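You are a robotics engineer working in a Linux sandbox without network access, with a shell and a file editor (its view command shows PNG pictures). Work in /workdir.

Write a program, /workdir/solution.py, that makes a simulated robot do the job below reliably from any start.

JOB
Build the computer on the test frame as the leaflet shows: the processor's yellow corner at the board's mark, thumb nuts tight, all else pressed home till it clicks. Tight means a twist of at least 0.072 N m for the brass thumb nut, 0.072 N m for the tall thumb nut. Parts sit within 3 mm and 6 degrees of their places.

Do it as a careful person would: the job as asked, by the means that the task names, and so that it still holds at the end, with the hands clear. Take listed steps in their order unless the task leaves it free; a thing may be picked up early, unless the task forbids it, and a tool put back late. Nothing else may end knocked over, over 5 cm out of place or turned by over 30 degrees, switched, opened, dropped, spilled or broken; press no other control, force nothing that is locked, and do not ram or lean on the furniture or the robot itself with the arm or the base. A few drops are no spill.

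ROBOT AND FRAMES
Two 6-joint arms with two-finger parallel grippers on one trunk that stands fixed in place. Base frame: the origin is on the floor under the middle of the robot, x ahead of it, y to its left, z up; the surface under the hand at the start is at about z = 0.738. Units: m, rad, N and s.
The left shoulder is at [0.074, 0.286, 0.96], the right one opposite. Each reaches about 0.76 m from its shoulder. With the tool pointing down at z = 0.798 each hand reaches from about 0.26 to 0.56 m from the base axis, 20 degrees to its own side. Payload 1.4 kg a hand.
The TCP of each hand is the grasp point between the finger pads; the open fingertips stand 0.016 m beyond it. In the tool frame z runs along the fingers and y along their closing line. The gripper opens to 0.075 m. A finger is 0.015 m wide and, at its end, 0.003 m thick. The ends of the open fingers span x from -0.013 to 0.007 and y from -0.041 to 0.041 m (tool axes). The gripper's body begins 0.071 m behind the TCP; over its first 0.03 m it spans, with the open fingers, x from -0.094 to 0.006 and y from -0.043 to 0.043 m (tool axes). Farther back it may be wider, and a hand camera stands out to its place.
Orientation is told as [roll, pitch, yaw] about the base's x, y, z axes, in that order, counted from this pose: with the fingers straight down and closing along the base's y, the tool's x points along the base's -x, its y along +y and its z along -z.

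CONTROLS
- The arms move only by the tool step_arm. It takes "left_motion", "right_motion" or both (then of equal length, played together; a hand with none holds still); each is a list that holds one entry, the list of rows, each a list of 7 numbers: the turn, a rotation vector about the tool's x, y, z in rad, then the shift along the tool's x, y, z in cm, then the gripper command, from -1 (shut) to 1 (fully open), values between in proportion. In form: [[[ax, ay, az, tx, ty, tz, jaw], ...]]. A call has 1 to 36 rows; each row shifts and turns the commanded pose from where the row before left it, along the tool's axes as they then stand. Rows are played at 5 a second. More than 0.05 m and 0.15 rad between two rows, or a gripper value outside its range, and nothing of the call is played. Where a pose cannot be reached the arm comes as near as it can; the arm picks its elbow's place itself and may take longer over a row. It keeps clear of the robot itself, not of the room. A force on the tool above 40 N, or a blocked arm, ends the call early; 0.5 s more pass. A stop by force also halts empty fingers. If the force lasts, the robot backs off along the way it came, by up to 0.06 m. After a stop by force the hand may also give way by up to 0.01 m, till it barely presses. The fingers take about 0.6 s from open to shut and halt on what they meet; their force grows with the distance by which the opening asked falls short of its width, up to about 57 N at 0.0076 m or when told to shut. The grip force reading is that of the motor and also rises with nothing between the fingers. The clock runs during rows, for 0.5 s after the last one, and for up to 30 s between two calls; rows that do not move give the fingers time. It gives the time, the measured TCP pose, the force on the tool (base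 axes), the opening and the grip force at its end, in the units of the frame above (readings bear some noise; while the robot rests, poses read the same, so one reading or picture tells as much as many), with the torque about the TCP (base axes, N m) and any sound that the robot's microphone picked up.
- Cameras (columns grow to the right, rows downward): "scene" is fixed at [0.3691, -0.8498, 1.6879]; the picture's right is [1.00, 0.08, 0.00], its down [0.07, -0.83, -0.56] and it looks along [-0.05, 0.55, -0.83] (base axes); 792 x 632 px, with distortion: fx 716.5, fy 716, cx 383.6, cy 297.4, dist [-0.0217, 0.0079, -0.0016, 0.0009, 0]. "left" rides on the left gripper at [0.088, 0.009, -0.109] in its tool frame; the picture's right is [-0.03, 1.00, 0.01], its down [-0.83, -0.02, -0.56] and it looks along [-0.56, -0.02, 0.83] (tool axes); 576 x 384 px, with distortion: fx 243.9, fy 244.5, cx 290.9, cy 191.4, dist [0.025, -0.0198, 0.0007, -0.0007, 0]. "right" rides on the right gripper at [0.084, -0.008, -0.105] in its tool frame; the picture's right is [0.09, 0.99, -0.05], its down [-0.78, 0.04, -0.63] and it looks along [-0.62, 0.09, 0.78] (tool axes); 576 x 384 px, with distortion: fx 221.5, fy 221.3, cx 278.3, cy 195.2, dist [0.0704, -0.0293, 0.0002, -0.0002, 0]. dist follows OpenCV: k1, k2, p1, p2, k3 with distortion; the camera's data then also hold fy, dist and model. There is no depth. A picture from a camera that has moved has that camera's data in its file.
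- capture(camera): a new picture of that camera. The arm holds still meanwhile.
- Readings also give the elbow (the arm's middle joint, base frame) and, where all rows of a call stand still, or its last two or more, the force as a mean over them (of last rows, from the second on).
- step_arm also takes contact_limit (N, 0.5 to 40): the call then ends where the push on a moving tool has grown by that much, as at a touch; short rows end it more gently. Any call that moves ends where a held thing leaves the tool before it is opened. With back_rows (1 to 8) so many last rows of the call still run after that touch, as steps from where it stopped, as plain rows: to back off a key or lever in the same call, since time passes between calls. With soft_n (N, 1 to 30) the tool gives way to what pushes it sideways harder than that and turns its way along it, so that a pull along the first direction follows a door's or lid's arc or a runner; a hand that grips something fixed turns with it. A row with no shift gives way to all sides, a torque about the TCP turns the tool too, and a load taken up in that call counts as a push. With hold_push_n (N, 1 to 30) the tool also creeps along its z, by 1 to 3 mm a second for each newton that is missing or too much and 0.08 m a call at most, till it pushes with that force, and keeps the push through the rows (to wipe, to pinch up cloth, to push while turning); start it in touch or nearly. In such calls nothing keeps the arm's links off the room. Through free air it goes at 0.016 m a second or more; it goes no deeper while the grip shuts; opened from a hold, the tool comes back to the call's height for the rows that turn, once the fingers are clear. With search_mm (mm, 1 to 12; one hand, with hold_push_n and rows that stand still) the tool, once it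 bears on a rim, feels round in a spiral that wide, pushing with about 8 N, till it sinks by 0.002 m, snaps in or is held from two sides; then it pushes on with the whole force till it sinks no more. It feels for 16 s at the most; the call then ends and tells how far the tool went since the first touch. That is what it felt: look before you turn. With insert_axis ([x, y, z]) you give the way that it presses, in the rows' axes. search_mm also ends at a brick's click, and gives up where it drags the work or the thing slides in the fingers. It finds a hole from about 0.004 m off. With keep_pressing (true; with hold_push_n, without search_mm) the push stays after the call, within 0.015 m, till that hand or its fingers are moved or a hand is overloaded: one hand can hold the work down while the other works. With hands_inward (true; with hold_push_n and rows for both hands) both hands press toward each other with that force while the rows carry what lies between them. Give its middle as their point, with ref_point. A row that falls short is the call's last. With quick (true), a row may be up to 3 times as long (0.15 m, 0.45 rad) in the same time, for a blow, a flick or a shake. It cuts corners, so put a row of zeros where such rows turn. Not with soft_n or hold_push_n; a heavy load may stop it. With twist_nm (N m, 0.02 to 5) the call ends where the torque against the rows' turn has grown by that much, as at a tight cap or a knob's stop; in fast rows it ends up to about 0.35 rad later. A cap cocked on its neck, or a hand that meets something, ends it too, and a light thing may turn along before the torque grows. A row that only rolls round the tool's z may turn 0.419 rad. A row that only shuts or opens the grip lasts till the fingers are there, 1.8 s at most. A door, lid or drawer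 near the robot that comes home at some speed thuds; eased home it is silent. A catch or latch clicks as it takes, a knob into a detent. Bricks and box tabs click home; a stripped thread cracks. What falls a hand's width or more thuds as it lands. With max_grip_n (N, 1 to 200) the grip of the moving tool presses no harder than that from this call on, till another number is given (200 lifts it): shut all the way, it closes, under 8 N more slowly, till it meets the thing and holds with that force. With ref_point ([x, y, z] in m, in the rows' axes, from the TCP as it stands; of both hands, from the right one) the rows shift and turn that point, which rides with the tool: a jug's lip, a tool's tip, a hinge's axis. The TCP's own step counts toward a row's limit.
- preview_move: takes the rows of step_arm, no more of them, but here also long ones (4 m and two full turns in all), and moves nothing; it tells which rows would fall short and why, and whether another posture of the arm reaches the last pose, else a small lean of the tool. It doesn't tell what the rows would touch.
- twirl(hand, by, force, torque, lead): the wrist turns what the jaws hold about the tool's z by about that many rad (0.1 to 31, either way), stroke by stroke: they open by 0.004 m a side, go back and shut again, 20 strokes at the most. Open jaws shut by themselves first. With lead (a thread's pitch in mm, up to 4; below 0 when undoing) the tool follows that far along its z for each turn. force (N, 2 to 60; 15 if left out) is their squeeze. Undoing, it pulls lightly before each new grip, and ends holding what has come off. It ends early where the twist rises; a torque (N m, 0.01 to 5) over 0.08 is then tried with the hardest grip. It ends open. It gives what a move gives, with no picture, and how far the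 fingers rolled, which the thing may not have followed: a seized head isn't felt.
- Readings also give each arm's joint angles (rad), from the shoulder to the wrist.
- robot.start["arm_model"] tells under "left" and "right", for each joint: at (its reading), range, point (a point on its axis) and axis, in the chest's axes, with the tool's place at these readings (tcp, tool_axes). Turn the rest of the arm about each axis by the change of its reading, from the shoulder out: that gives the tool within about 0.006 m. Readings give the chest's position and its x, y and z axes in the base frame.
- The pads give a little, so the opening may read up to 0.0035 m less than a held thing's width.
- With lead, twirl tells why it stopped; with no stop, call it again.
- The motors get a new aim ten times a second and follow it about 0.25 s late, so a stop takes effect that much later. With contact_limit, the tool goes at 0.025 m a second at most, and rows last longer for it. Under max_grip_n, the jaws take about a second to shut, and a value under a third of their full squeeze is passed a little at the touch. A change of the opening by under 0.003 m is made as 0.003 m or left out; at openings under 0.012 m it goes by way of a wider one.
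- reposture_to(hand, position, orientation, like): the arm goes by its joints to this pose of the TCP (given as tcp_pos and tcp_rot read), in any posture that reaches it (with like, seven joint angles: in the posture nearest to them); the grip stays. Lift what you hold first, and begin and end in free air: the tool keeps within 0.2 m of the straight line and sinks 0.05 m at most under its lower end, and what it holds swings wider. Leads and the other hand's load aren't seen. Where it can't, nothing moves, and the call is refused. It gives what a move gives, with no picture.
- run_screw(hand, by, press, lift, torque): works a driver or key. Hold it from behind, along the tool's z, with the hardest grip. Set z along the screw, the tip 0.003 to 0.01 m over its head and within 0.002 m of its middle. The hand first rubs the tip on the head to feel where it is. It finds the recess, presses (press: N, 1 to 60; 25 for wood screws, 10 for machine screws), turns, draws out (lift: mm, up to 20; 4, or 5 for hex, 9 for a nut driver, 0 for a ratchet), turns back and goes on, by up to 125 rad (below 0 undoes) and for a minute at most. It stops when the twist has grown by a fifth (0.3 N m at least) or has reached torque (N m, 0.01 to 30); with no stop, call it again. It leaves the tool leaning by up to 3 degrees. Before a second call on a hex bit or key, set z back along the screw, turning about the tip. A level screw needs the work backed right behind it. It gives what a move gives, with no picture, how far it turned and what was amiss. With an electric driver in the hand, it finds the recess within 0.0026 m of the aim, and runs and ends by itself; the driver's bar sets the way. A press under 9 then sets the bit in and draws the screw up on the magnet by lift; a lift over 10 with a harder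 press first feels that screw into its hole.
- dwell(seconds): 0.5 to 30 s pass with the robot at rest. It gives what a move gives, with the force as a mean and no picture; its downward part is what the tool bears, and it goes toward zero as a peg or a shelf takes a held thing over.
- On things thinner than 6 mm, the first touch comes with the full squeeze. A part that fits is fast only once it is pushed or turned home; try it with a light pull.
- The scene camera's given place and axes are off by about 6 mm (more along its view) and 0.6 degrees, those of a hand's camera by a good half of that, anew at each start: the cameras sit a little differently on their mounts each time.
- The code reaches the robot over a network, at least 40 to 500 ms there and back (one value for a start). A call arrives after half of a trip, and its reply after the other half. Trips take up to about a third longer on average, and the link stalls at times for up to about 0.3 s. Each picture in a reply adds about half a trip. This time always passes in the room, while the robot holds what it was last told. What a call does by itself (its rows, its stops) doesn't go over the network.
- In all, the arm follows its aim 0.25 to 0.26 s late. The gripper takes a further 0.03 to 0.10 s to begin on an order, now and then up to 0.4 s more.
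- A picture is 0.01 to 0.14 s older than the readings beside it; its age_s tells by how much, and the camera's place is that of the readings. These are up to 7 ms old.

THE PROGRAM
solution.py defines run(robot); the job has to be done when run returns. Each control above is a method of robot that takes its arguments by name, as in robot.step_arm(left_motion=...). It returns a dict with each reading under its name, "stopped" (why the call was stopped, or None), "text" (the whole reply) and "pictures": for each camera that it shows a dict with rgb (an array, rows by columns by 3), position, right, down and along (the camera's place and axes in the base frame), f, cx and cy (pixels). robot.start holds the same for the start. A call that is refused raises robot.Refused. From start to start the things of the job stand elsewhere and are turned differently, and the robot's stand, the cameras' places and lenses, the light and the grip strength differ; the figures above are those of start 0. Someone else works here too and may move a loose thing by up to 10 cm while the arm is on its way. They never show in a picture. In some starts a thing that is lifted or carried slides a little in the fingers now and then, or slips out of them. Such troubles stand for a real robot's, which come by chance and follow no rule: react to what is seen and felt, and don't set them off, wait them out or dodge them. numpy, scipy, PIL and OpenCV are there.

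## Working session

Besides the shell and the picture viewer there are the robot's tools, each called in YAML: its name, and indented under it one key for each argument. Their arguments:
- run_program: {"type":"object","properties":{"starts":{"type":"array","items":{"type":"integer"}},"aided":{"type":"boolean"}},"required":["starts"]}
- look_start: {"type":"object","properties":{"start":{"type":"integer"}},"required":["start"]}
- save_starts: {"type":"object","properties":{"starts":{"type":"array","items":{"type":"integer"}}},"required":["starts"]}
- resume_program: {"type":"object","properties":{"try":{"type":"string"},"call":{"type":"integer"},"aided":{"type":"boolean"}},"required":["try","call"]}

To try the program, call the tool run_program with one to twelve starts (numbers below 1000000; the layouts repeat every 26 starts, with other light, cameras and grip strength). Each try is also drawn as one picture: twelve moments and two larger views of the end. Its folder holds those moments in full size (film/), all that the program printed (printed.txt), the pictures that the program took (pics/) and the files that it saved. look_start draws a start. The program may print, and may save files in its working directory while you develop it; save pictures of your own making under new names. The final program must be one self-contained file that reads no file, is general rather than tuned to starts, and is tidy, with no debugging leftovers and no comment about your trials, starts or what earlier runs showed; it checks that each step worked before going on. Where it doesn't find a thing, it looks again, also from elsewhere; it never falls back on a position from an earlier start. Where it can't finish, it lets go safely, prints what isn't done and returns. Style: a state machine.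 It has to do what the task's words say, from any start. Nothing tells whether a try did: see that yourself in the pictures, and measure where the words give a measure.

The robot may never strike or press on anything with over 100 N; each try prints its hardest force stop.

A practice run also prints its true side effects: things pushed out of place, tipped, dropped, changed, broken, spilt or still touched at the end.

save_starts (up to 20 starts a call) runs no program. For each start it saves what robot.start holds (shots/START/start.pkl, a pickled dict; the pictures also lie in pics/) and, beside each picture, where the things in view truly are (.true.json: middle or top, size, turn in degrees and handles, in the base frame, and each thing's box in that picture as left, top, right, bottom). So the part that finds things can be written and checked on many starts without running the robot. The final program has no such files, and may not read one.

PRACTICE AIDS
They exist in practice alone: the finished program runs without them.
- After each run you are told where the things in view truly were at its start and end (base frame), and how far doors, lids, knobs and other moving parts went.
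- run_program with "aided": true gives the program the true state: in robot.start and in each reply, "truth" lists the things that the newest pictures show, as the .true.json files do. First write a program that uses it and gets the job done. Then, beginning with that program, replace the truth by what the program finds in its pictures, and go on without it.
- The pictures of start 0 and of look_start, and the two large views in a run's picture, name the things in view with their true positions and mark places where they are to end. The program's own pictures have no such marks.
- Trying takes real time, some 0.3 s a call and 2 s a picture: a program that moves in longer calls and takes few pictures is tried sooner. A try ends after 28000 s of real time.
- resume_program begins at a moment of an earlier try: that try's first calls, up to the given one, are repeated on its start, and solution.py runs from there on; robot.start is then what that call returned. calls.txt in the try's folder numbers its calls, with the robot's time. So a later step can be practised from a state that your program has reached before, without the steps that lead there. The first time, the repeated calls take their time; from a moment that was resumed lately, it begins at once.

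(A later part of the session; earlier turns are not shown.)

```bash
cd /workdir && cat src/j_transfer.py
```

```text
# ---------------------------------------------------------------------------------------------
# Choosing hand and grasp, and where to set a part down when one grasp cannot do it all
# ---------------------------------------------------------------------------------------------

STAND_OFF, ARMS_LENGTH, LEG_COST = 0.035, 0.07, 2.5
ORIENTATIONS = Rotation.from_quat(np.random.default_rng(0).normal(size=(1500, 4))).as_matrix()
SLIDES = np.array([shift(distance * way[:3, 0]) @ turn(2, angle * DEG) for distance in (0, 0.018, 0.034, 0.06, 0.09, 0.12, 0.16)
                   for way in yaws(12 if distance else 1) for angle in (0, -10, 10, -20, 20, -35, 35, -50, 50)])


def backed_off(poses, distance=STAND_OFF):
    """Where a hand comes from to take hold, and goes to after letting go: back along the fingers, and up."""
    return shift(distance * unit(UP - poses[..., :3, 2])) @ poses


def gape(world, grasp, skew=0.0):
    """How far the jaws open to pass over a part that is skewed against them by some angle."""
    return min(round(grasp.width * world.size / np.cos(skew) + 0.022 * np.tan(skew) + 0.009, 3), FULL_OPENING)


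class Leg:
    """What one hand does with a part. It takes the part turned some way round, with the hand off the grasp by a
    misfit. It brings the part to a station, to a meeting with the other hand's grasp, or some way round to its seat.
    With no grasp, it draws the part to a station from the pose `touch`."""

    def __init__(self, arm, grasp, turned=UPRIGHT, misfit=UPRIGHT):
        self.arm, self.grasp, self.turned, self.misfit = arm, grasp, turned, misfit
        self.station = self.meeting = self.taker = self.way = self.touch = None


class Grips:
    """The cost of holding a part with each arm and grasp, for any poses of the part."""

    def __init__(self, world, thing, grasps=None):
        self.world, self.thing, self.grasps = world, thing, grasps or thing.kind.grasps
        self.tools = np.array([grasp.tool(world.size) for grasp in self.grasps])
        if isinstance(thing.parent, Arm):
            self.tools[self.grasps.index(thing.grasp)] = inverse(thing.pose.T)
        self.clutter = Clutter.around(world, but=[thing])
        self.clutter.level = np.clip(apply(thing.T, thing.shape.corners)[:, 2].min(), world.level - 0.003, world.level)
        own = np.array([[grasp.cost + thing.failures[arm.hand, grasp] for grasp in self.grasps] for arm in world.arms])
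        self.own = self.by_clearance(self.tools[None], own[None], Clutter(-np.inf, [(np.eye(4), thing.shape.blocks)]))[0]

    def by_reach(self, hands):
        """Costs by pose, arm and grasp, of hand poses given by pose and grasp."""
        lean, slant = angle_from_up(-hands[..., :3, 2]), abs(hands[..., 2, 1])
        costs = np.stack([np.where((lean < 1.2) & (slant < 0.65), lean ** 2 + 4 * slant, np.inf)] * 2, 1) + self.own
        for a, arm in enumerate(self.world.arms):
            for height in (0, 0.025):
                p, g = np.nonzero(np.isfinite(costs[:, a]))
                room = arm.room(raised(hands[p, g], height))
                costs[p, a, g] += np.where(room > 0.03, 5 * np.maximum(0.25 - room, 0), np.inf)
        return costs

    def by_clearance(self, hands, costs, clutter, skew=0.0):
        """These costs, raised where the hand comes close to clutter."""
        costs, openings = costs.copy(), np.array([gape(self.world, grasp, skew) for grasp in self.grasps])
        for (a, arm), opening in itertools.product(enumerate(self.world.arms), np.unique(openings)):
            balls = hand_balls(arm, opening)
            balls[:, 3] += 0.03 * np.maximum(-balls[:, 2], 0)
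            pairs = np.argwhere(np.isfinite(costs[:, a]) & (openings == opening))
            for p, g in (batch.T for batch in np.array_split(pairs, len(pairs) // 1000 + 1)):
                gap = clutter.gap(hands[p, g], balls, 0.002)
                if clutter is self.clutter:
                    gap = np.minimum(gap, clutter.gap(backed_off(hands[p, g], 0.02), balls, 0.002))
                costs[p, a, g] += np.where(gap > -0.001, 400 * (0.002 - gap), np.inf)
        return costs

    def at(self, T):
        """Costs by arm and grasp of holding the part in a pose, and the ways round that cost least."""
        hands = (T @ self.thing.kind.turns)[:, None] @ self.tools
        costs = self.by_clearance(hands, self.by_reach(hands), self.clutter)
        return costs.min(0), self.thing.kind.turns[costs.argmin(0)]

    def taking(self):
        """Like at(), for the part as it lies, with the misfits that the closing jaws put right."""
        hands = (self.thing.T @ self.thing.kind.turns)[:, None] @ self.tools
        bites = shift(np.array([grasp.bite for grasp in self.grasps]))
        pivots, wide = shift((hands @ bites)[..., :3, 3]), np.array([grasp.width > 0.025 for grasp in self.grasps])
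        best, turned, misfits = np.full(self.own.shape, np.inf), *np.zeros((2, *self.own.shape, 4, 4))
        if isinstance(self.thing.parent, Arm):
            best[self.world.arms.index(self.thing.parent), self.grasps.index(self.thing.grasp)] = 0
            return best, turned + UPRIGHT, misfits + UPRIGHT
        for skew, side in itertools.product(np.arange(0, 36 if self.thing.parent is self.world.table else 1, 7) * DEG, (1, -1)):
            skewed = pivots @ turn(2, side * skew) @ inverse(pivots) @ hands
            costs = self.by_reach(skewed) + 12 * skew + np.where(wide & (skew > 0.3), np.inf, 0)
            costs = self.by_clearance(skewed, np.where(costs < best, costs, np.inf), self.clutter, skew)
            better, way = costs.min(0) < best, costs.argmin(0)
            best[better], turned[better] = costs.min(0)[better], self.thing.kind.turns[way][better]
            misfits[better] = (inverse(hands) @ skewed)[way, np.arange(len(wide))][better]
        return best, turned, misfits


def free_spots(world, thing, shunned=()):
    """Places on the table with room for a part, spread out: the roomiest, then tighter ones that both arms reach.

    shunned: circles to keep out of."""
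    spots = np.array(list(itertools.product(np.arange(0.2, 0.66, 0.02), np.arange(-0.6, 0.61, 0.02), [world.level + 0.01])))
    clutter, chart = Clutter.around(world, but=[thing]), world.chart
    clutter.level = -np.inf
    room = np.minimum(clutter.gap(shift(spots), np.zeros((1, 4)), 0.2), chart.to_edge[chart.cells(spots)])
    for middle, radius in shunned:
        room = np.minimum(room, norm(spots[:, :2] - middle[:2]) - radius)
    stretch = np.max([norm(spots[:, :2] - place[:2]) for place in SHOULDER.values()], 0)
    roomy = np.minimum(room - thing.shape.radius, 0.06) - 0.02 * norm(spots[:, :2] - (0.36, 0))
    shared = np.minimum(room - 0.6 * thing.shape.radius, 0.03) - 0.1 * np.maximum(stretch - 0.52, 0) - (stretch > 0.63)
    chosen = []
    for merits, most in ((roomy, 16), (shared, 22)):
        for spot in spots[np.argsort(-merits)[:(merits > 0.012).sum()]]:
            if len(chosen) < most and all(norm(spot - other) > 0.03 + 0.15 * norm(spot[:2] - (0.36, 0)) for other in chosen):
                chosen.append(spot)
    return np.array(chosen).reshape(-1, 3)


def stations(world, thing, shunned=()):
    """Poses in which a part may be set down on the table."""
    shape, poses, beside = thing.shape, [], Clutter(-np.inf, Clutter.around(world, but=[thing]).groups, world.chart)
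    for spot, rest in itertools.product(free_spots(world, thing, shunned), thing.kind.rests[list(thing.kind.stable)]):
        height = world.level - ((shape.corners - shape.middle) @ rest[2, :3]).min()
        ways = yaws(12)[:max(12 // len(thing.kind.turns), 1) if rest[2, 2] > 0.9 else 12]
        lying = shift((*spot[:2], height)) @ ways @ rest @ shift(-shape.middle)
        poses += list(lying[beside.gap(lying, part_balls(shape)) > 0.009])
    return [T for T in poses if thing.parent is not world.table or astray(thing.T, T @ thing.kind.turns).min() > 0.3]


@functools.cache
def passing_costs(world, kind):
    """Costs, by the left hand's grasp and the right hand's, of passing a part from one to the other."""
    tools = np.array([grasp.tool(world.size) for grasp in kind.grasps])
    openings = np.array([gape(world, grasp) for grasp in kind.grasps])
    facing = tools[:, :3, 2] @ tools[:, :3, 2].T
    gaps = np.zeros_like(facing)
    for left, right in itertools.product(np.unique(openings), repeat=2):
        blocks, balls = np.vstack([Shape(finger_solids(left)).blocks, HAND_BLOCKS[1:]]), hand_balls(world.arms[1], right)
        balls[:, 3] += 0.15 * np.maximum(-balls[:, 2], 0)
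        for g in np.flatnonzero(openings == left):
            others = (openings == right) & (facing[g] < 0.6)
            gaps[g, others] = Clutter(-np.inf, [(tools[g], blocks)]).gap(tools[others], balls, 0.012)
    return np.where(gaps > 0.003, LEG_COST + 150 * (0.012 - gaps) + (facing + 0.2) ** 2, np.inf)


def meeting(world, thing, grasps):
    """A pose in the air, over the table if may be, in which the left and the right hand can hold a part with these grasps."""
    places = [(x, y, world.level + z) for x in (0.3, 0.37, 0.44) for y in (-0.1, 0, 0.1) for z in (0.15, 0.2)]
    poses = (shift(places)[:, None] @ pose(ORIENTATIONS, np.zeros((len(ORIENTATIONS), 3))) @ shift(-thing.shape.middle)).reshape(-1, 4, 4)
    over_table, clutter = world.chart.to_edge[world.chart.cells(np.array(places))], Clutter.around(world, but=[thing])
    costs = np.repeat(15 * np.maximum(0.06 - over_table, 0), len(ORIENTATIONS))
    for arm, grasp in zip(world.arms, grasps):
        hands = poses @ grasp.tool(world.size)
        room = np.minimum(arm.room(hands), arm.room(hands @ shift((0, 0, -ARMS_LENGTH))))
        costs += np.where(room > 0.15, 4 * np.maximum(0.5 - room, 0), np.inf) + (1 + (hands @ arm.mount.T)[:, 2, 2]) ** 2
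    for k in np.argsort(costs)[:min(np.isfinite(costs).sum(), 40)]:
        if all(clutter.gap(poses[k] @ grasp.tool(world.size) @ shift([(0, 0, 0), (0, 0, -ARMS_LENGTH)]), hand_balls(arm, 0.03)).min() > 0.025
               for arm, grasp in zip(world.arms, grasps)):
            return poses[k], costs[k]
    return None, np.inf


class Route:
    """The cheapest way to bring a part to a pose. Where circles are shunned, it first goes to a station outside them.

    A hold is an arm with a grasp, numbered arm by arm. The hold changes at stations on the table or from hand to
    hand; each such change is checked in full only once it is part of the cheapest way."""

    def __init__(self, world, thing, goal, shunned=()):
        self.world, self.thing, self.shunned, self.grips = world, thing, shunned, Grips(world, thing)
        self.taking, self.turned, self.misfits = self.grips.taking()
        self.ending, self.ways = self.grips.at(goal)
        steepness = np.array([max(abs(grasp.lean) - 0.7, 0) for grasp in self.grips.grasps])
        self.count, self.ending = len(steepness), 1.5 * self.ending + 20 * thing.kind.clicks * steepness ** 2
        if isinstance(thing.parent, Arm) and thing.failures[thing.parent.hand, thing.grasp] >= 2:
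            self.ending[self.taking == 0] += 4 * LEG_COST
        roundabout = shunned or not (self.taking + self.ending).min() < self.taking.min() + self.ending.min() + LEG_COST
        self.places = stations(world, thing, shunned) if roundabout else []
        turns = thing.kind.turns[::len(thing.kind.turns) // 12 or 1]
        self.holding = np.array([self.grips.by_reach((T @ turns)[:, None] @ self.grips.tools).min(0).ravel() for T in self.places]
                                + [np.full(2 * self.count, np.inf)])
        self.passing = np.full((2 * self.count, 2 * self.count), np.inf)
        if roundabout and thing.kind not in NUTS:
            costs = passing_costs(world, thing.kind) + (self.grips.own[0][:, None] + self.grips.own[1]) / 4
            costs += 3 * LEG_COST * (not thing.kind.handed)
            self.passing[:self.count, self.count:], self.passing[self.count:, :self.count] = costs, costs.T
            self.passing[np.tile([grasp.bite[2] > TIP * MM for grasp in self.grips.grasps], 2)] += 3 * LEG_COST
        self.station_ways, self.meetings = {}, {}

    def cheapest(self):
        """The holds of the cheapest way, each with the station at which it ends, if at any."""
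        onward, choices = self.ending.ravel(), []
        for legs_before in (3, 2, 1, 0):
            leaving = self.holding + onward
            options = self.holding + leaving.min(1)[:, None] + LEG_COST
            if legs_before or not self.shunned:
                options = np.vstack([options, self.passing + onward[:, None], self.ending.ravel()])
            onward = options.min(0)
            choices.insert(0, (options.argmin(0), leaving.argmin(1)))
        hold, way = (self.taking.ravel() + onward).argmin(), []
        self.cost = self.taking.ravel()[hold] + onward[hold]
        for chosen, leavers in choices if np.isfinite(self.cost) else ():
            station = chosen[hold] if chosen[hold] < len(self.holding) else None
            way.append((hold, station))
            hold = chosen[hold] - len(self.holding) if station is None else leavers[station]
            if hold == 2 * self.count:
                return way
        return way + [(hold, None)] if way else []

    def checked(self, way):
        """Whether all changes of hold on a way have been checked. If not, the first that was not is checked now."""
        for (hold, station), (after, _) in zip(way, way[1:] + [(None, None)]):
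            if station is not None and station not in self.station_ways:
                costs, ways = self.grips.at(self.places[station])
                self.holding[station], self.station_ways[station] = costs.ravel(), ways.reshape(-1, 4, 4)
                return False
            if station is None and after is not None and (hold, after) not in self.meetings:
                T, cost = meeting(self.world, self.thing, [self.grips.grasps[k % self.count] for k in sorted((hold, after))])
                self.meetings[hold, after] = self.meetings[after, hold] = T
                self.passing[[hold, after], [after, hold]] += max(cost - 1.5, 0) / 2
                return False
        return True

    def first_leg(self):
        way = self.cheapest()
        while not self.checked(way):
            way = self.cheapest()
        if not way:
            return None
        (hold, station), grasps = way[0], self.grips.grasps
        a, g = divmod(hold, self.count)
        self.thing.note = '%.1f ' % self.cost + ''.join('LR'[k // self.count] + '%.0f' % (grasps[k % self.count].lean / DEG) + str((grasps[k % self.count].point * 1e3).round().astype(int).tolist()).replace(' ', '') + ('=' if s is None else '_') for k, s in way) + ('~%.0f' % (norm(to_twist(self.misfits[a, g])[:3]) / DEG)).replace('~0', '')  #DBG
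        leg = Leg(self.world.arms[a], grasps[g], self.turned[a, g], self.misfits[a, g])
        if station is not None:
            leg.station = self.places[station] @ self.station_ways[station][hold]
        elif len(way) > 1:
            leg.meeting, leg.taker = self.meetings[hold, way[1][0]], grasps[way[1][0] % self.count]
        else:
            leg.way = self.ways[a, g]
        return leg


def astray(home, T):
    """How far pose(s) of a thing are from where it first stood, as a share of what may remain at the end."""
    moved = to_twist(inverse(home) @ T)
    return np.maximum(norm(moved[..., :3]) / (30 * DEG), norm(moved[..., 3:]) / 0.05)


def clear_slides(world, thing, poses):
    """Whether a thing, with all that it carries, can slide to each of some poses; and the clutter that stays behind."""
    load = [one for one in world.known() if thing in one.chain()]
    clutter, chart = Clutter.around(world, but=load), world.chart
    widest = max(load, key=lambda one: one.shape.radius)
    points = apply(inverse(thing.T) @ widest.T, part_balls(widest.shape)[:, :3])
    balls, beside = np.c_[points, np.zeros(len(points))], Clutter(-np.inf, clutter.groups, chart)
    least = min(0.012, beside.gap(thing.T, balls) - 0.001)
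    inside = chart.to_edge[chart.cells(poses[:, :3, 3])] >= min(widest.shape.radius, chart.to_edge[chart.cells(thing.T[:3, 3])])
    return np.array([ok and beside.gap(straight(thing.T, T, 0.02), balls).min() > least for ok, T in zip(inside, poses)]), clutter


def sliding(world, thing, riders=(), leeway=0.75):
    """The leg that slides a thing to where parts that ride on it, each given with its pose, are best within reach.
    None if it stands well enough."""
    home = thing.T if thing.home is None else min(thing.home @ thing.lookalikes, key=lambda T: -np.trace(inverse(T) @ thing.T))
    poses = np.array([thing.T, *home @ SLIDES])
    far = astray(home, poses)
    costs = np.where(far < leeway, far + 1.5 * (far > 0.75), np.inf)
    for rider, T in riders:
        grips, some = Grips(world, rider), np.isfinite(costs)
        hands = (T @ rider.kind.turns[::len(rider.kind.turns) // 12 or 1])[:, None] @ grips.tools
        cramped = grips.by_clearance(hands, np.zeros((len(hands), *grips.own.shape)), grips.clutter)
        reach = grips.by_reach(((poses[some] @ inverse(thing.T))[:, None, None] @ hands).reshape(-1, *hands.shape[1:]))
        costs[some] += 2 * (reach.reshape(some.sum(), -1) + np.minimum(cramped.ravel(), 6)).min(1)
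        costs += 40 * np.maximum(remoteness(poses @ inverse(thing.T) @ T) - 0.54, 0) * (rider.kind in NUTS)
    order = np.argsort(costs)[:min((costs < costs[0] - 1).sum(), 250)]
    if not len(order):
        return None
    grips, (clear, clutter) = Grips(world, thing), clear_slides(world, thing, poses[order])
    taking, hands = grips.at(thing.T)[0], poses[order, None] @ grips.tools
    totals = grips.by_clearance(hands, grips.by_reach(hands) + taking + np.where(clear, 2 * costs[order], np.inf)[:, None, None], clutter)
    if not np.isfinite(totals.min()):
        return None
    k, a, g = np.unravel_index(totals.argmin(), totals.shape)
    leg = Leg(world.arms[a], grips.grasps[g])
    leg.station = poses[order[k]]
    trace('slide', 'LR'[a], grips.grasps[g].lean / DEG, grips.grasps[g].width * 1e3, to_twist(inverse(thing.T) @ leg.station)[2:5] * (57, 1e3, 1e3), costs[0], costs[order[k]], taking[a, g])  #DBG
    return leg


def dragging(world, thing):
    """The leg in which shut fingertips, set behind a part or a ledge of it, draw it nearer. None if there is none."""
    arm = min(world.arms, key=lambda arm: norm(thing.middle - SHOULDER[arm.hand]))
    back, grips, balls = inward(arm, shift(thing.middle)), Grips(world, thing), hand_balls(arm, 0)
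    leans = turn(1, -np.array([40, 50, 56]) * DEG)[:, None] @ turn(2, np.array([-90, 90]) * DEG)
    tips = (turn(2, np.arctan2(-back[1], -back[0])) @ leans @ DOWN @ shift(-END * MM * UP)).reshape(-1, 4, 4)
    behind, heights = np.arange(-0.01, min(thing.shape.radius, 0.04) + 0.025, 0.003), world.level + np.arange(0.001, 0.04, 0.0015)
    part, best, best_merit = Clutter(world.level, [(thing.T, thing.shape.blocks)]), None, -np.inf
    for way in turn(2, np.arange(-75, 76, 15) * DEG)[:, :3, :3] @ back:
        moves = shift(np.outer((0.025, 0.05, 0.075), way))
        clear = clear_slides(world, thing, moves @ thing.T)[0]
        if not clear.any():
            continue
        move = moves[clear][-1]
        gain = 40 * move[:3, 3] @ back - 0.3 * min(grips.at(move @ thing.T)[0].min(), 7)
        for tip in tips:
            hands = shift((thing.middle * (1, 1, 0) - np.outer(behind, way))[:, None] + np.outer(heights, UP)) @ tip
            hands = hands[np.arange(len(behind)), (part.gap(hands, balls, 0.001) > 0).argmax(1)]
            ledges = np.maximum.accumulate(hands[:, 2, 3]) - hands[:, 2, 3]
            passage = shift(np.outer((0, 0.5, 1), move[:3, 3]))[:, None] @ raised(hands, 0.002)
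            usable = (arm.room(passage).min(0) > 0.02) & (grips.clutter.gap(passage, balls).min(0) > 0.002)
            merits = np.where(usable, gain + 500 * np.minimum(ledges, 0.008) - 20 * behind + tip[2, 2] ** 2, -np.inf)
            if merits.max() > best_merit:
                best, best_merit = Leg(arm, None), merits.max()
                best.station, best.touch = move @ thing.T, hands[merits.argmax()]
                best.note = move[:2, 3] * 1e3, behind[merits.argmax()] * 1e3, ledges[merits.argmax()] * 1e3, angle_from_up(-tip[:3, 2]) / DEG, arm.room(best.touch) * 1e3  #DBG
    trace('drag', *best.note if best else ())  #DBG
    return best
```

```bash
cd /workdir && sed -n 1,330p src/l_handling.py
```

```text
# ---------------------------------------------------------------------------------------------
# Taking, passing on and setting down
# ---------------------------------------------------------------------------------------------

FINGERTIP = np.array([(-6.5, 0, END), (6.5, 0, END)]) * MM


class Moved(Setback):
    """A part lies otherwise than the plan assumed."""


def inspect(world, arm, *things):
    """Refine the poses of things from one new picture. Tells whether the last of them was seen."""
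    view = world.look(arm)
    return [world.track(view, thing) for thing in things][-1]


def landmarks(world, point, but):
    """The larger things that lie near a point."""
    near = [thing for thing in world.known([but]) if thing.parent is world.table and thing.kind is not CARRIER
            and thing.shape.radius > 0.025 and norm(thing.middle - point) < 0.16 + thing.shape.radius]
    return sorted(near, key=lambda thing: norm(thing.middle - point) - thing.shape.radius)[:3]


def observe(world, point, distance, earlier=(), steepness=0.85, thing=None):
    """Bring the camera of an empty hand to bear on a point, from another direction than the earlier ones."""
    def preference(directions):
        return 4 * abs(directions[:, 2] + steepness) + sum(2 * np.exp(-norm(directions - old) ** 2 / 0.15) for old in earlier)

    options = [(*vantage(world, arm, point, distance, preference, thing), arm) for arm in world.arms if not world.held_by(arm)]
    _, T, arm = min(options, key=lambda option: option[0])
    if T is None:
        raise Setback("no place to look from")
    arm.balked.append(arm.angles(T))
    go(world, arm, T)
    arm.balked.pop()
    return arm


def witnesses(world, thing):
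    """Bring the other hand's camera to bear on a held part, across the view of the hand that holds it, if it can be done."""
    def preference(directions):
        return 3 * abs(directions[:, 2] + 0.5) + 4 * (directions @ own_view) ** 2

    point, other = thing.T[:3, 3], world.other(thing.parent)
    own_view = unit(point - thing.parent.camera().T[:3, 3])
    cost, T = vantage(world, other, point, 0.14 + 0.6 * thing.shape.radius, preference, thing)
    trace('witness', cost)  #DBG
    if cost > 7:
        return []
    try:
        travel(world, other, T)
    except Setback:
        withdraw(world, other)
        return []
    return [other]


def reassess(world, thing):
    """Find out anew, with both cameras, how a part sits in the fingers. Tells whether that worked."""
    helpers = witnesses(world, thing)
    thing.pose.loosen((1 + 2 * len(helpers)) * thing.freedom())
    thing.looks = 0
    return all(inspect(world, eye, thing) is not False for eye in helpers) and inspect(world, thing.parent, thing)


def look_round(world, point, distance, count, earlier=()):
    """Pictures of a place from several new directions."""
    views = []
    for _ in range(count):
        directions = [unit(point - view.arm.camera().T[:3, 3]) for view in [*earlier, *views]]
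        views.append(world.look(observe(world, point, distance, directions)))
        for thing in landmarks(world, point, None):
            world.track(views[-1], thing)
    return views


def glances(world, thing, distance, count, steepness=0.65):
    """Look at a thing from one direction after another. Yields whether it was seen."""
    directions = []
    for _ in range(count):
        arm = observe(world, thing.middle, distance, directions, steepness, thing)
        directions.append(unit(thing.middle - arm.camera().T[:3, 3]))
        yield inspect(world, arm, *thing.chain())


def shows(world, thing, distance):
    """Whether a thing is seen where it is believed to be."""
    return any(glances(world, thing, distance, 3, 0.85))


def make_sure_of(world, thing):
    """Look at a thing until it is clear which way round it lies."""
    if thing.certainty < 100:
        any(thing.certainty >= 100 for _ in glances(world, thing, 0.12 + thing.shape.radius, 3))


def level_roll(thing):
    """Give a round part that lies on its side axes of which one is level."""
    x, y, z = thing.T[2, :3]
    if len(thing.kind.turns) > 4 and abs(z) < 0.7 and not isinstance(thing.parent, Arm):
        thing.relabel(turn(2, np.arctan2(y, x)))


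def holding(arm, thing):
    return -4.5 * MM < arm.opening - thing.grasp.width * thing.world.size < 2.5 * MM


def close_on(world, arm, thing, grasp):
    """Shut the jaws, which square and centre the part between them."""
    arm.relax()
    arm.grip(0, thing.kind.squeeze)
    thing.grasp = grasp
    if not holding(arm, thing):
        arm.grip(0, thing.kind.squeeze)
    if not holding(arm, thing):
        raise Setback(f"the jaws stopped at {arm.opening / MM:.1f} mm on the {thing.kind.name}")
    closing = arm.T[:3, 1]
    along = unit(np.cross(closing, UP if thing.parent is not world.other(arm) else arm.T[:3, 2]))
    jaws = pose(np.c_[along, closing, np.cross(along, closing)], apply(arm.T, grasp.bite[None])[0])
    thing.attach(arm, covariance=thing.play(jaws, (1.5, 0.7 + thing.wobble / 2, 3), (0.5, 2, 0.3)))
    thing.wobble = thing.kind.wobble
    arm.weight, arm.load_middle = thing.kind.weight, apply(thing.pose.T, thing.shape.middle[None])[0]
    square, thing.looks = thing.pose.placed() @ grasp.tool(world.size) @ shift(grasp.bite), 0
    world.belief.update(square.J[::2], -to_twist(square.T)[::2], np.diag(np.array([0.015, 0.015, 0.4 * MM]) ** -2))


def advance(world, arm, thing, aim, retreat):
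    """Bring the open jaws round a part, looking on the way. retreat(T, distance) gives the line of approach."""
    for distance in (0.02, 0):
        hand = aim()
        if arm.room(hand) < 0.012:
            raise Moved(f"the {thing.kind.name} is out of this grasp's reach")
        arm.line(retreat(hand, distance), 0.008)
        arm.settle(retreat(hand, distance), 1.2, 2.5, 3)
        inspect(world, arm, *thing.chain())
        if astray(hand, aim()) > 0.5:
            arm.line(retreat(hand, STAND_OFF), 0.008)
            raise Moved(f"the {thing.kind.name} lies otherwise than was thought")
    arm.settle(arm.unswung(aim(), aim()[:3, 3]), 1, 0.7, 4)


def check_hold(world, arm, thing):
    if not holding(arm, thing) or inspect(world, arm, thing) is False:
        raise Setback(f"the {thing.kind.name} does not sit in the fingers as it should")


def seize(world, thing, leg):
    """Take hold of a part where it lies. For a thin one the fingertips go right down to the table."""
    def aim():
        return raised(thing.T, -plunge) @ leg.turned @ leg.grasp.tool(world.size) @ leg.misfit

    def roomy(opening):
        return beside.gap(np.array([planned, backed_off(planned, 0.02)]), hand_balls(arm, opening)).min() > 0.003

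    plunge = min(0.7 + 0.5 * sum(thing.failures.values()), 1.5) * MM * (thing.kind is PROCESSOR)
    arm, planned, least = leg.arm, aim(), gape(world, leg.grasp, norm(to_twist(leg.misfit)[:3]))
    beside = Clutter(-np.inf, Clutter.around(world).groups, world.chart)
    arm.jaws = next(filter(roomy, np.minimum(least + np.array([0.008, 0.004]), FULL_OPENING)), least)
    go(world, arm, backed_off(planned, 0.045))
    if inspect(world, arm, *landmarks(world, thing.middle, thing), thing) is False:
        raise Setback(f"the {thing.kind.name} is not where it was")
    level_roll(thing)
    change = to_twist(inverse(planned) @ aim())
    if norm(change[:3]) > 0.12 or norm(change[3:]) > 0.008:
        raise Moved(f"the {thing.kind.name} lies otherwise than was thought")
    advance(world, arm, thing, aim, backed_off)
    if apply(aim(), FINGERTIP)[:, 2].min() < world.level + 0.5 * MM:
        bear_down(arm, aim(), aim()[:3, 3], 2)
    tool = leg.grasp.tool(world.size)
    thing.relabel(leg.turned @ tool @ leg.misfit @ inverse(tool))
    close_on(world, arm, thing, leg.grasp)
    inspect(world, arm, thing)


def work_loose(world, thing, holder):
    """Rock a held part out of its slot, and see that its holder does not come up with it."""
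    def slot_height():
        view, eye = world.look(arm), arm.camera().T
        fit = max((search(view, holder.shape, inverse(eye) @ T, holder.freedom() + spread(0.7, 1.5), world.bodies(view, [holder]))
                   for T in (holder.T, thing.T @ inverse(slot))), key=lambda fit: fit.quality)
        trace('loose', fit.quality * 100, (eye @ fit.pose @ slot - start)[2, 3] * 1e3, (thing.T - start)[2, 3] * 1e3)  #DBG
        return (eye @ fit.pose @ slot if fit.quality > 0.4 else start)[2, 3]

    arm, start, steps = thing.parent, thing.T, np.arange(1, 25)
    slot = inverse(holder.T) @ start
    at_rest = slot_height()
    for swing in (3, 5, 7):
        rocking = shift(np.outer(steps, 0.5 * MM * UP)) @ start @ turn(0, swing * DEG * np.sin(steps * np.pi / 3))
        arm.follow(arm.nearest(rocking @ inverse(thing.pose.T)), free=False)
        if slot_height() - at_rest < 0.003 + 0.35 * (thing.T - start)[2, 3]:
            return
        arm.line(start @ inverse(thing.pose.T), 0.002, free=False)
    let_go(world, thing, holder)
    raise Setback(f"the {thing.kind.name} sticks in the {holder.kind.name}")


def take(world, thing, leg):
    """Pick a part up."""
    arm, holder = leg.arm, thing.parent
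    seize(world, thing, leg)
    if holder in world.of_kind(TRAY):
        work_loose(world, thing, holder)
    arm.line(lifted(arm, arm.T, arm.T[2, 3] + 0.03), 0.006)
    check_hold(world, arm, thing)
    trace('held', (apply(inverse(thing.pose.T), leg.grasp.bite[None])[0] - leg.grasp.point * world.size) @ thing.T[:3, :3].T * 1e3, 'c%.0f' % thing.certainty)  #DBG


def let_go(world, thing, support):
    """Open the jaws and draw the hand back."""
    arm = thing.parent
    arm.relax()
    thing.attach(support, covariance=thing.play(shift(thing.middle), *((1.5, 1) if support is world.table else (2.5, (1, 1, 3)))))
    if support is world.table and angle_from_up(thing.T[:3, 2]) < 0.2:
        lying = thing.pose.placed()
        world.belief.update(lying.J[:2], np.array([-lying.T[2, 1], lying.T[2, 0]]), np.eye(2) / (thing.kind.wobble * DEG) ** 2)
    arm.grip(gape(world, thing.grasp))
    arm.follow([*straight(arm.T, backed_off(arm.T, 0.012), 0.005), backed_off(arm.T, 0.024), backed_off(arm.T)])


def slide(world, thing, leg):
    """Slide a thing along the table, with all that it carries."""
    arm = leg.arm
    seize(world, thing, leg)
    arm.weight, thing.home = 0.0, thing.T if thing.home is None else thing.home
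    try:
        arm.haul(leg.station @ inverse(thing.pose.T), unit((leg.station - thing.T)[:3, 3]) * 2 * thing.kind.weight - UP)
    except Setback:
        thing.attach(world.table)
        raise
    let_go(world, thing, world.table)
    thing.pose.loosen(thing.freedom())
    if not inspect(world, arm, thing):
        raise Setback(f"the {thing.kind.name} did not slide as it should")


def drag(world, thing, leg):
    """Draw a part along the table with the shut fingertips."""
    arm, middle, move = leg.arm, thing.middle, (leg.station - thing.T)[:3, 3]
    arm.jaws = 0.001
    go(world, arm, raised(leg.touch, 0.025))
    if inspect(world, arm, *landmarks(world, middle, thing), thing) is False:
        raise Setback(f"the {thing.kind.name} is not where it was")
    hand = arm.nearest(shift(thing.middle - middle) @ leg.touch)
    arm.line(raised(hand, 0.007), 0.006)
    arm.settle(raised(hand, 0.007), 2, 3, 3)
    arm.line(hand, 0.002, free=False)
    bear_down(arm, hand, apply(hand, END * MM * UP[None])[0], 4)
    trace('down', (arm.T - hand)[:3, 3] * 1e3, arm.reply[arm.hand + "_force"])  #DBG
    arm.haul(shift(move) @ raised(hand, (arm.T - hand)[2, 3]), (2 + thing.kind.weight) * (unit(move) - 2 * UP))
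    trace('drawn', (arm.T - hand)[:3, 3] * 1e3, arm.reply[arm.hand + "_force"])  #DBG
    arm.relax()
    thing.lose()
    thing.hint = shift(0.7 * move) @ thing.hint
    arm.line(raised(arm.T, 0.03), 0.008)


def withdraw(world, arm):
    """After a mishap: note if a part has been dropped, and back off from all that is close."""
    thing = world.held_by(arm)
    arm.grip(arm.jaws, arm.squeeze)
    if thing and arm.opening < 0.5 * MM:
        thing.lose()
    if not world.held_by(arm) and not arm.jaws and arm.opening > 0.5 * MM:
        arm.grip(arm.opening + 0.01)
    clutter, balls = Clutter.around(world, arm), load_balls(world, arm)
    if clutter.gap(arm.T, balls) < 0.02:
        ways = np.array([arm.T, backed_off(arm.T), arm.T @ shift((0, 0, -0.05)), lifted(arm, arm.T, arm.T[2, 3] + 0.035)])
        ways = ways[3:] if world.held_by(arm) else ways
        arm.line(ways[np.argmax(clutter.gap(ways, balls, 0.05) - (arm.room(ways) < 0))], 0.008, free=False)
    if arm.stopped:
        arm.resync()


def discard(world, thing):
    """Lay a part on a free bit of table, as flat as may be, however it sits in the fingers."""
    arm, spots = thing.parent, free_spots(world, thing)
    hands = np.array([*turn(1, np.pi - np.array([0, 0.35, 0.7])), *thing.kind.rests @ inverse(thing.pose.T)])
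    hands = (yaws(12)[:, None] @ hands).reshape(-1, 4, 4)
    balls, middles = load_balls(world, arm), apply(hands @ thing.pose.T, thing.shape.middle[None])[:, 0]
    heights = middles[:, 2] - (apply(hands, balls[:, :3])[..., 2] - balls[:, 3]).min(1)
    hands = (shift(spots)[:, None] @ shift(np.outer(heights - 0.008, UP) - middles) @ hands).reshape(-1, 4, 4)
    costs = 300 * np.tile(heights, len(spots)) + norm(arm.angles(hands) - arm.q)
    usable = np.flatnonzero(np.minimum(arm.room(hands), arm.room(raised(hands, 0.04))) > 0.05)
    usable = usable[Clutter.around(world, but=[thing]).gap(raised(hands[usable], 0.01), balls) > 0.008]
    if not len(usable):
        raise Setback(f"no room to lay the {thing.kind.name} down")
    hand = hands[usable[costs[usable].argmin()]]
    go(world, arm, raised(hand, 0.04))
    arm.line(hand, 0.005, free=False)
    thing.lose()
    arm.grip(arm.opening + 0.015)
    arm.line(backed_off(hand, 0.05), 0.008)


def carry(world, thing, T):
    """Bring a held part to a pose."""
    arm, hand = thing.parent, T @ inverse(thing.pose.T)
    if arm.room(hand) < 0.008:
        raise Moved(f"the {thing.kind.name} cannot be brought there as it sits in the fingers")
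    go(world, arm, hand)


def set_down(world, thing, station):
    arm = thing.parent
    carry(world, thing, raised(station, 0.022))
    inspect(world, arm, *landmarks(world, thing.middle, thing), thing)
    hand = station @ inverse(thing.pose.T)
    arm.line(raised(hand, 0.005), 0.008)
    arm.settle(raised(hand, 0.005), 1.5, 3, 2)
    arm.line(raised(hand, -0.001), 0.002, free=False)
    push(thing, station, 2.5)
    let_go(world, thing, world.table)
    if not inspect(world, arm, thing):
        raise Setback(f"the {thing.kind.name} did not stay where it was set down")


def hand_over(world, thing, leg):
    """Pass a part to the other hand."""
    def aim():
        return thing.T @ leg.taker.tool(world.size)

    def retreat(T, distance):
        return T @ shift((0, 0, -distance))

    giver, taker = leg.arm, world.other(leg.arm)
    carry(world, thing, leg.meeting)
    check_hold(world, giver, thing)
```

```bash
cd /workdir && sed -n 331,620p src/l_handling.py
```

```text
    taker.jaws = gape(world, leg.taker) + 0.004
    travel(world, taker, retreat(aim(), ARMS_LENGTH))
    if not inspect(world, taker, thing):
        raise Setback(f"the {taker.hand} hand does not see the {thing.kind.name}")
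    taker.line(retreat(aim(), 0.04))
    inspect(world, taker, thing)
    advance(world, taker, thing, aim, retreat)
    close_on(world, taker, thing, leg.taker)
    giver.grip(gape(world, leg.grasp) + 0.004)
    giver.follow([*straight(giver.T, retreat(giver.T, 0.02), 0.007), retreat(giver.T, 0.04), retreat(giver.T, ARMS_LENGTH)])
    check_hold(world, taker, thing)
    inspect(world, giver, thing)


# ---------------------------------------------------------------------------------------------
# Fitting, pressing and tightening
# ---------------------------------------------------------------------------------------------

PECKS = [np.array([np.cos(2.4 * k), np.sin(2.4 * k), 0]) * 0.45 * MM * max(k - 5, 0) ** 0.5 * bool(k % 5) for k in range(28)]
TIGHT, LEAST_TURNS, MOST_TURNS = 0.11, 7, 11


class Seat:
    """Where a part belongs, on another thing."""

    def __init__(self, world, kind, base, place):
        self.world, self.kind, self.base, self.place = world, kind, world.of_kind(base)[0], place
        self.part, self.way, self.done, self.setbacks = None, UPRIGHT, False, 0
        self.presses, self.wound, self.tight = 0, 0.0, False

    def placed(self):
        return self.base.placed() @ self.world.sized(self.place) @ self.way

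    @property
    def T(self):
        return self.placed().T

    def marks(self):
        """The things by which the seat is located. The first carries the others."""
        return list(dict.fromkeys(self.base.chain() + self.world.of_kind(FRAME)))


def bear_down(arm, hand, point, force):
    """With the hand straight above or below a pose, push down at a point until it sinks no more."""
    for _ in range(5):
        height = arm.T[2, 3]
        arm.exert(raised(hand, height - hand[2, 3]), -force * UP, point)
        if arm.T[2, 3] > height - 0.4 * MM:
            return


def push(thing, T, force):
    bear_down(thing.parent, T @ inverse(thing.pose.T), T[:3, 3], force)


def peck(arm, hand, point):
    """Lift the hand a little, bring it down at a pose, and push lightly."""
    if arm.T[2, 3] < hand[2, 3] - 0.002:
        arm.line(raised(arm.T, hand[2, 3] + 0.003 - arm.T[2, 3]), 0.003, free=False)
    hand = arm.unswung(hand, point)
    way = [*arm.nodded(arm.T, [max(hand[2, 3] + 0.004 - arm.T[2, 3], 0)]), *arm.nodded(hand, np.array([5, 5, 3, 1, -0.5, -2]) * MM)]
    arm.exert(way[-1], -1.5 * UP, point, way)
    bear_down(arm, hand, point, 4)


def overhang(thing):
    """How far the fingertips reach below a held part."""
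    return -apply(inverse(thing.pose.T), FINGERTIP)[:, 2].min()


def insert(world, thing, seat):
    """Guide a held part into its seat, feeling round for it if it lands on the rim, and press it home.

    A long part that its hand's camera sees end on is first held up for the other hand to look at, and feels round
    with its far end, which the fingers hide."""
    def aim(height, offset=0.0, swing=0.0):
        return shift(offset + height * UP) @ seat.T @ turn(2, swing) @ inverse(thing.pose.T)

    def sight():
        for eye in [*helpers, arm]:
            if eye is not arm:
                eye.unforeseen.loosen(np.eye(6) * 0.006 ** 2)
            view = world.look(eye)
            *shown, seen = [world.track(view, one) for one in [*seat.marks(), thing]]
            logged(world, eye, [*seat.marks(), thing])  #DBG
            if eye is not arm and not seen:
                helpers.clear()
        if False in shown and True not in shown:
            raise Setback(f"the {seat.marks()[0].kind.name} does not show where it was")
        if not holding(arm, thing) or arm.room(np.array([aim(0), aim(mouth + 0.003)])).min() < 0.008:
            raise Setback(f"the {thing.kind.name} has slid too far in the fingers")
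        return (thing.T - seat.T)[:3, 3]

    arm, mouth, drift = thing.parent, thing.kind.mouth * world.size, np.zeros(3)
    helpers, hover = [], mouth + 0.005 + 0.02 * thing.shape.radius
    if thing.kind is MEMORY and thing.grasp.lean > 0.3:
        go(world, arm, lifted(arm, aim(0), aim(0.07)[2, 3]))
        helpers += witnesses(world, thing)
        thing.pose.loosen(0.2 * len(helpers) * thing.freedom())
        thing.looks = 0
        sight()
        helpers.clear()
    carry(world, thing, raised(seat.T, mouth + 0.016))
    sight()
    arm.line(aim(hover), 0.002)
    arm.settle(aim(hover), 3, 4, 3)
    sight()
    away = unit((seat.T - arm.camera().T)[:3, 3] * (1, 1, 0)) / thing.shape.radius * (thing.kind is MEMORY)
    for count, spot in enumerate(PECKS):
        peck(arm, aim(mouth, spot + drift, np.cross(away, spot)[2]), seat.T[:3, 3])
        helpers += witnesses(world, thing) if count == 2 else []
        miss = sight()
        trace('peck', *spot[:2] * 1e3, to_twist(inverse(seat.T) @ thing.T) * 1e3)  #DBG
        if thing.kind is MEMORY and miss[2] > mouth + 1.5 * MM:
            push(thing, thing.T, 10)
            miss = sight()
        if count and miss[2] < -5 * MM and not clicked(arm):
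            raise Setback(f"the {thing.kind.name} cannot be where it seems to be")
        entered = miss[2] < mouth - 1.2 * MM and norm(miss[:2]) < 2.5 * MM
        if thing.kind.clicks and (entered or count % 3 == 2 and norm(miss[:2]) < 0.8 * MM) and norm(thing.grasp.point[:2]) < 0.03:
            seat.part = thing  # if the arm is stopped now, the part is left where it is
            arm.grip(0)
            if press(arm, arm.T, seat.T[:3, 3]) or entered and not thing.kind.handed:
                return
            seat.part = None
            miss = sight()
        if clicked(arm) or (miss[2] < max(mouth - 2.5 * MM, 1.3 * MM) and norm(miss[:2]) < 2.5 * MM):
            return
        if miss[2] < overhang(thing) + 1 * MM and norm(miss[:2]) < 0.7 * MM:
            return
        drift = np.clip(drift + 0.4 * (spot - miss) * (1, 1, 0), -2 * MM, 2 * MM)
    raise Setback(f"the {thing.kind.name} does not go into its seat")


def clicked(arm):
    return "snap" in arm.heard or "click" in arm.heard


def press(arm, hand, point):
    """With the hand about a pose, press down on a point, harder and harder. Tells whether it clicked."""
    start = arm.T[2, 3]
    for force in np.unique(np.minimum((9, 15, 20, 24, 27, 30, 33), arm.strength(hand, point))):
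        if clicked(arm) or norm(arm.reply[arm.hand + "_force"]) > 35 or arm.T[2, 3] < min(start, hand[2, 3]) - 0.005:
            break
        bear_down(arm, hand, point, force)
        trace('press', force, (arm.T - hand)[:3, 3] * 1e3, arm.reply[arm.hand + "_force"])  #DBG
    bear_down(arm, hand, point, 2)
    return clicked(arm)


def rub(arm, hand, T):
    """Work a part at T off any guide on which it has caught, with the fingertips going to and fro on its top."""
    bear_down(arm, hand, T[:3, 3], 4)
    hand = raised(hand, (arm.T - hand)[2, 3])
    for axis, (place, pull) in itertools.product((0, 1, 0), ((3, 2), (-3, -2), (0, 1))):
        arm.haul(shift(place * MM * T[:3, axis]) @ hand, pull * T[:3, axis] - 4 * UP)
        trace('rub', (arm.T - hand)[:3, 3] @ T[:3, :3] * 1e3)  #DBG
    arm.relax()


def press_home(world, thing):
    """Press on the middle of a part that stands in the mouth of its seat, with the fingertips or with the jaws shut on
    it. Returns the arm that did it."""
    def aim():
        return thing.T @ leg.turned @ leg.grasp.tool(world.size)

    grips, base = Grips(world, thing, thing.kind.presses), thing.parent
    costs, ways = grips.at(thing.T)
    for a, g in np.argwhere(np.isfinite(costs) & thing.kind.clicks):
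        costs[a, g] += 0.4 * max(30 - world.arms[a].strength(thing.T @ ways[a, g] @ grips.tools[g], thing.middle), 0)
    if not np.isfinite(costs.min()):
        raise Setback(f"no fingertip reaches the top of the {thing.kind.name}")
    a, g = np.unravel_index(costs.argmin(), costs.shape)
    arm, leg = world.arms[a], Leg(world.arms[a], grips.grasps[g], ways[a, g])
    trace('presser', 'LR'[a], leg.grasp.lean / DEG, leg.grasp.width * 1e3, costs.min())  #DBG
    arm.jaws = 0.001
    thing.failures[arm.hand, leg.grasp] += 1
    if leg.grasp.width:
        seize(world, thing, leg)
        arm.grip(0)
        press(arm, arm.T, thing.middle)
        let_go(world, thing, base)
        return arm
    go(world, arm, raised(aim(), 0.022))
    inspect(world, arm, *thing.chain())
    arm.line(raised(aim(), 0.003), 0.006)
    arm.settle(raised(aim(), 0.003), 0.7, 1.5)
    arm.line(raised(aim(), -0.002), 0.0015, free=False)
    if thing.kind is PROCESSOR:
        rub(arm, aim(), thing.T)
    else:
        press(arm, aim(), apply(aim(), leg.grasp.bite[None])[0])
    arm.line(raised(aim(), 0.022), 0.008)
    return arm


def sits(world, thing, seat, arm, height):
    """Whether a part is seen within some height over its seat: from where a hand is, or else from elsewhere."""
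    directions = []
    for attempt in range(3):
        arm = observe(world, thing.middle, 0.16, directions, 0.65, thing) if attempt else arm
        directions.append(unit(thing.middle - arm.camera().T[:3, 3]))
        seen = inspect(world, arm, *seat.marks(), thing)
        miss = min(to_twist(inverse(seat.T) @ thing.T @ thing.kind.turns), key=norm)
        trace('sits', miss * 1e3)  #DBG
        skew = norm(miss[:2 if thing.kind in NUTS else 3])
        if seen and norm(miss[3:5]) < 2.5 * MM and miss[5] < height and skew < 0.025 + max(MM, height - 2 * MM) / thing.shape.radius:
            return True
    return False


def stroke_for(world, nut, seat):
    """The arm and grasp that can turn a nut farthest at a time, and the angles that the stroke goes through."""
    grips, angles = Grips(world, nut), np.arange(360, -360, -10) * DEG
    hands = (raised(seat.T, 0.001) @ turn(2, angles[:36]))[:, None] @ grips.tools
    costs = np.tile(grips.by_clearance(hands, grips.by_reach(hands), grips.clutter), (2, 1, 1))
    best, best_merit = None, 0
    for a, g in np.argwhere(np.isfinite(costs).sum(0) > 8):
        arm, grasp = world.arms[a], grips.grasps[g]
        jumps = abs(np.diff(arm.angles(np.tile(hands[:, g], (2, 1, 1))), axis=0, prepend=0)).max(1)
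        good = (costs[:, a, g] < grasp.cost + grasp.lean ** 2 + 1.4) & (jumps < 0.35)
        for run in np.split(np.arange(72), np.flatnonzero(~good)):
            run = run[1:][:21]
            merit = (len(run) - 2) / (1 + costs[run, a, g].mean() + 3 * max(abs(grasp.lean) - 0.35, 0)) if len(run) > 4 else 0
            if merit > best_merit:
                best, best_merit = (arm, grasp, angles[run]), merit
    return best


def twist_borne(arm, leads):
    """The twist about the upright that best explains how much more the commands lead the joints."""
    J = adjoint(pose(arm.T[:3, :3], -0.01 * arm.T[:3, 2])) @ jacobian(arm.hand, arm.q)
    likely = np.diag([0.1, 0.1, 1, 5, 5, 5]) ** 2
    return -(likely @ J @ np.linalg.solve(J.T @ likely @ J + np.diag(0.5 * arm.band(arm.q) * STIFFNESS) ** 2, leads * STIFFNESS))[2]


def tighten(world, nut, seat, arm, grasp, angles):
    """Run a nut down its stud, stroke by stroke, until the pads slip on it. Tells whether it bears enough twist."""
    def hand(angle):
        return raised(seat.T, (1.5 if arm.jaws else -0.5) * MM) @ turn(2, angle) @ grasp.tool(world.size)

    def sweep(start, end):
        arm.follow(hand(np.linspace(start, end, int(abs(end - start) / 0.23) + 2)), free=False, quick=True)

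    def leads(opening):
        """Mean lead of the commands in small steps over one facet of the nut's head."""
        readings = []
        arm.grip(opening)
        for step in (9, 18, 27, 36):
            arm.follow([hand(trial - step * DEG)], free=False)
            readings.append(arm.lead())
        arm.grip(wide)
        sweep(trial - 36 * DEG, trial)
        return np.mean(readings, 0)

    first, last, trial, twist = angles[0], angles[-1], angles.mean() + 18 * DEG, 0.0
    arm.jaws = wide = gape(world, grasp)
    go(world, arm, backed_off(hand(first)))
    inspect(world, arm, *seat.marks(), nut)
    advance(world, arm, seat.base, lambda: hand(first), backed_off)
    nut.attach(seat.base, seat.placed() @ shift(UP * MM), spread(1, (0.5, 0.5, 1.5)))
    strokes = 0 if seat.wound and not seat.tight else 1
    while True:
        for _ in range(strokes):
            arm.grip(0)
            if arm.opening < 0.006:
                raise Setback(f"the jaws missed the {nut.kind.name}")
            seat.wound += (first - last) / (2 * np.pi)
            sweep(first, last)
            arm.grip(wide)
            sweep(last, first)
        if seat.wound > LEAST_TURNS or not strokes:
            sweep(first, trial)
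            idle = leads(wide)
            twist = twist_borne(arm, leads(0) - idle)
            trace('twist %.1f %.3f' % (seat.wound, twist))  #DBG
            if twist > TIGHT or seat.wound > MOST_TURNS:
                break
            sweep(trial, first)
        inspect(world, arm, *seat.marks())
        arm.settle(hand(first), 1.5, 1.5, 2)
        strokes = round(4.5 / (first - last))
    arm.line(backed_off(arm.T), 0.008)
    return twist > TIGHT
```

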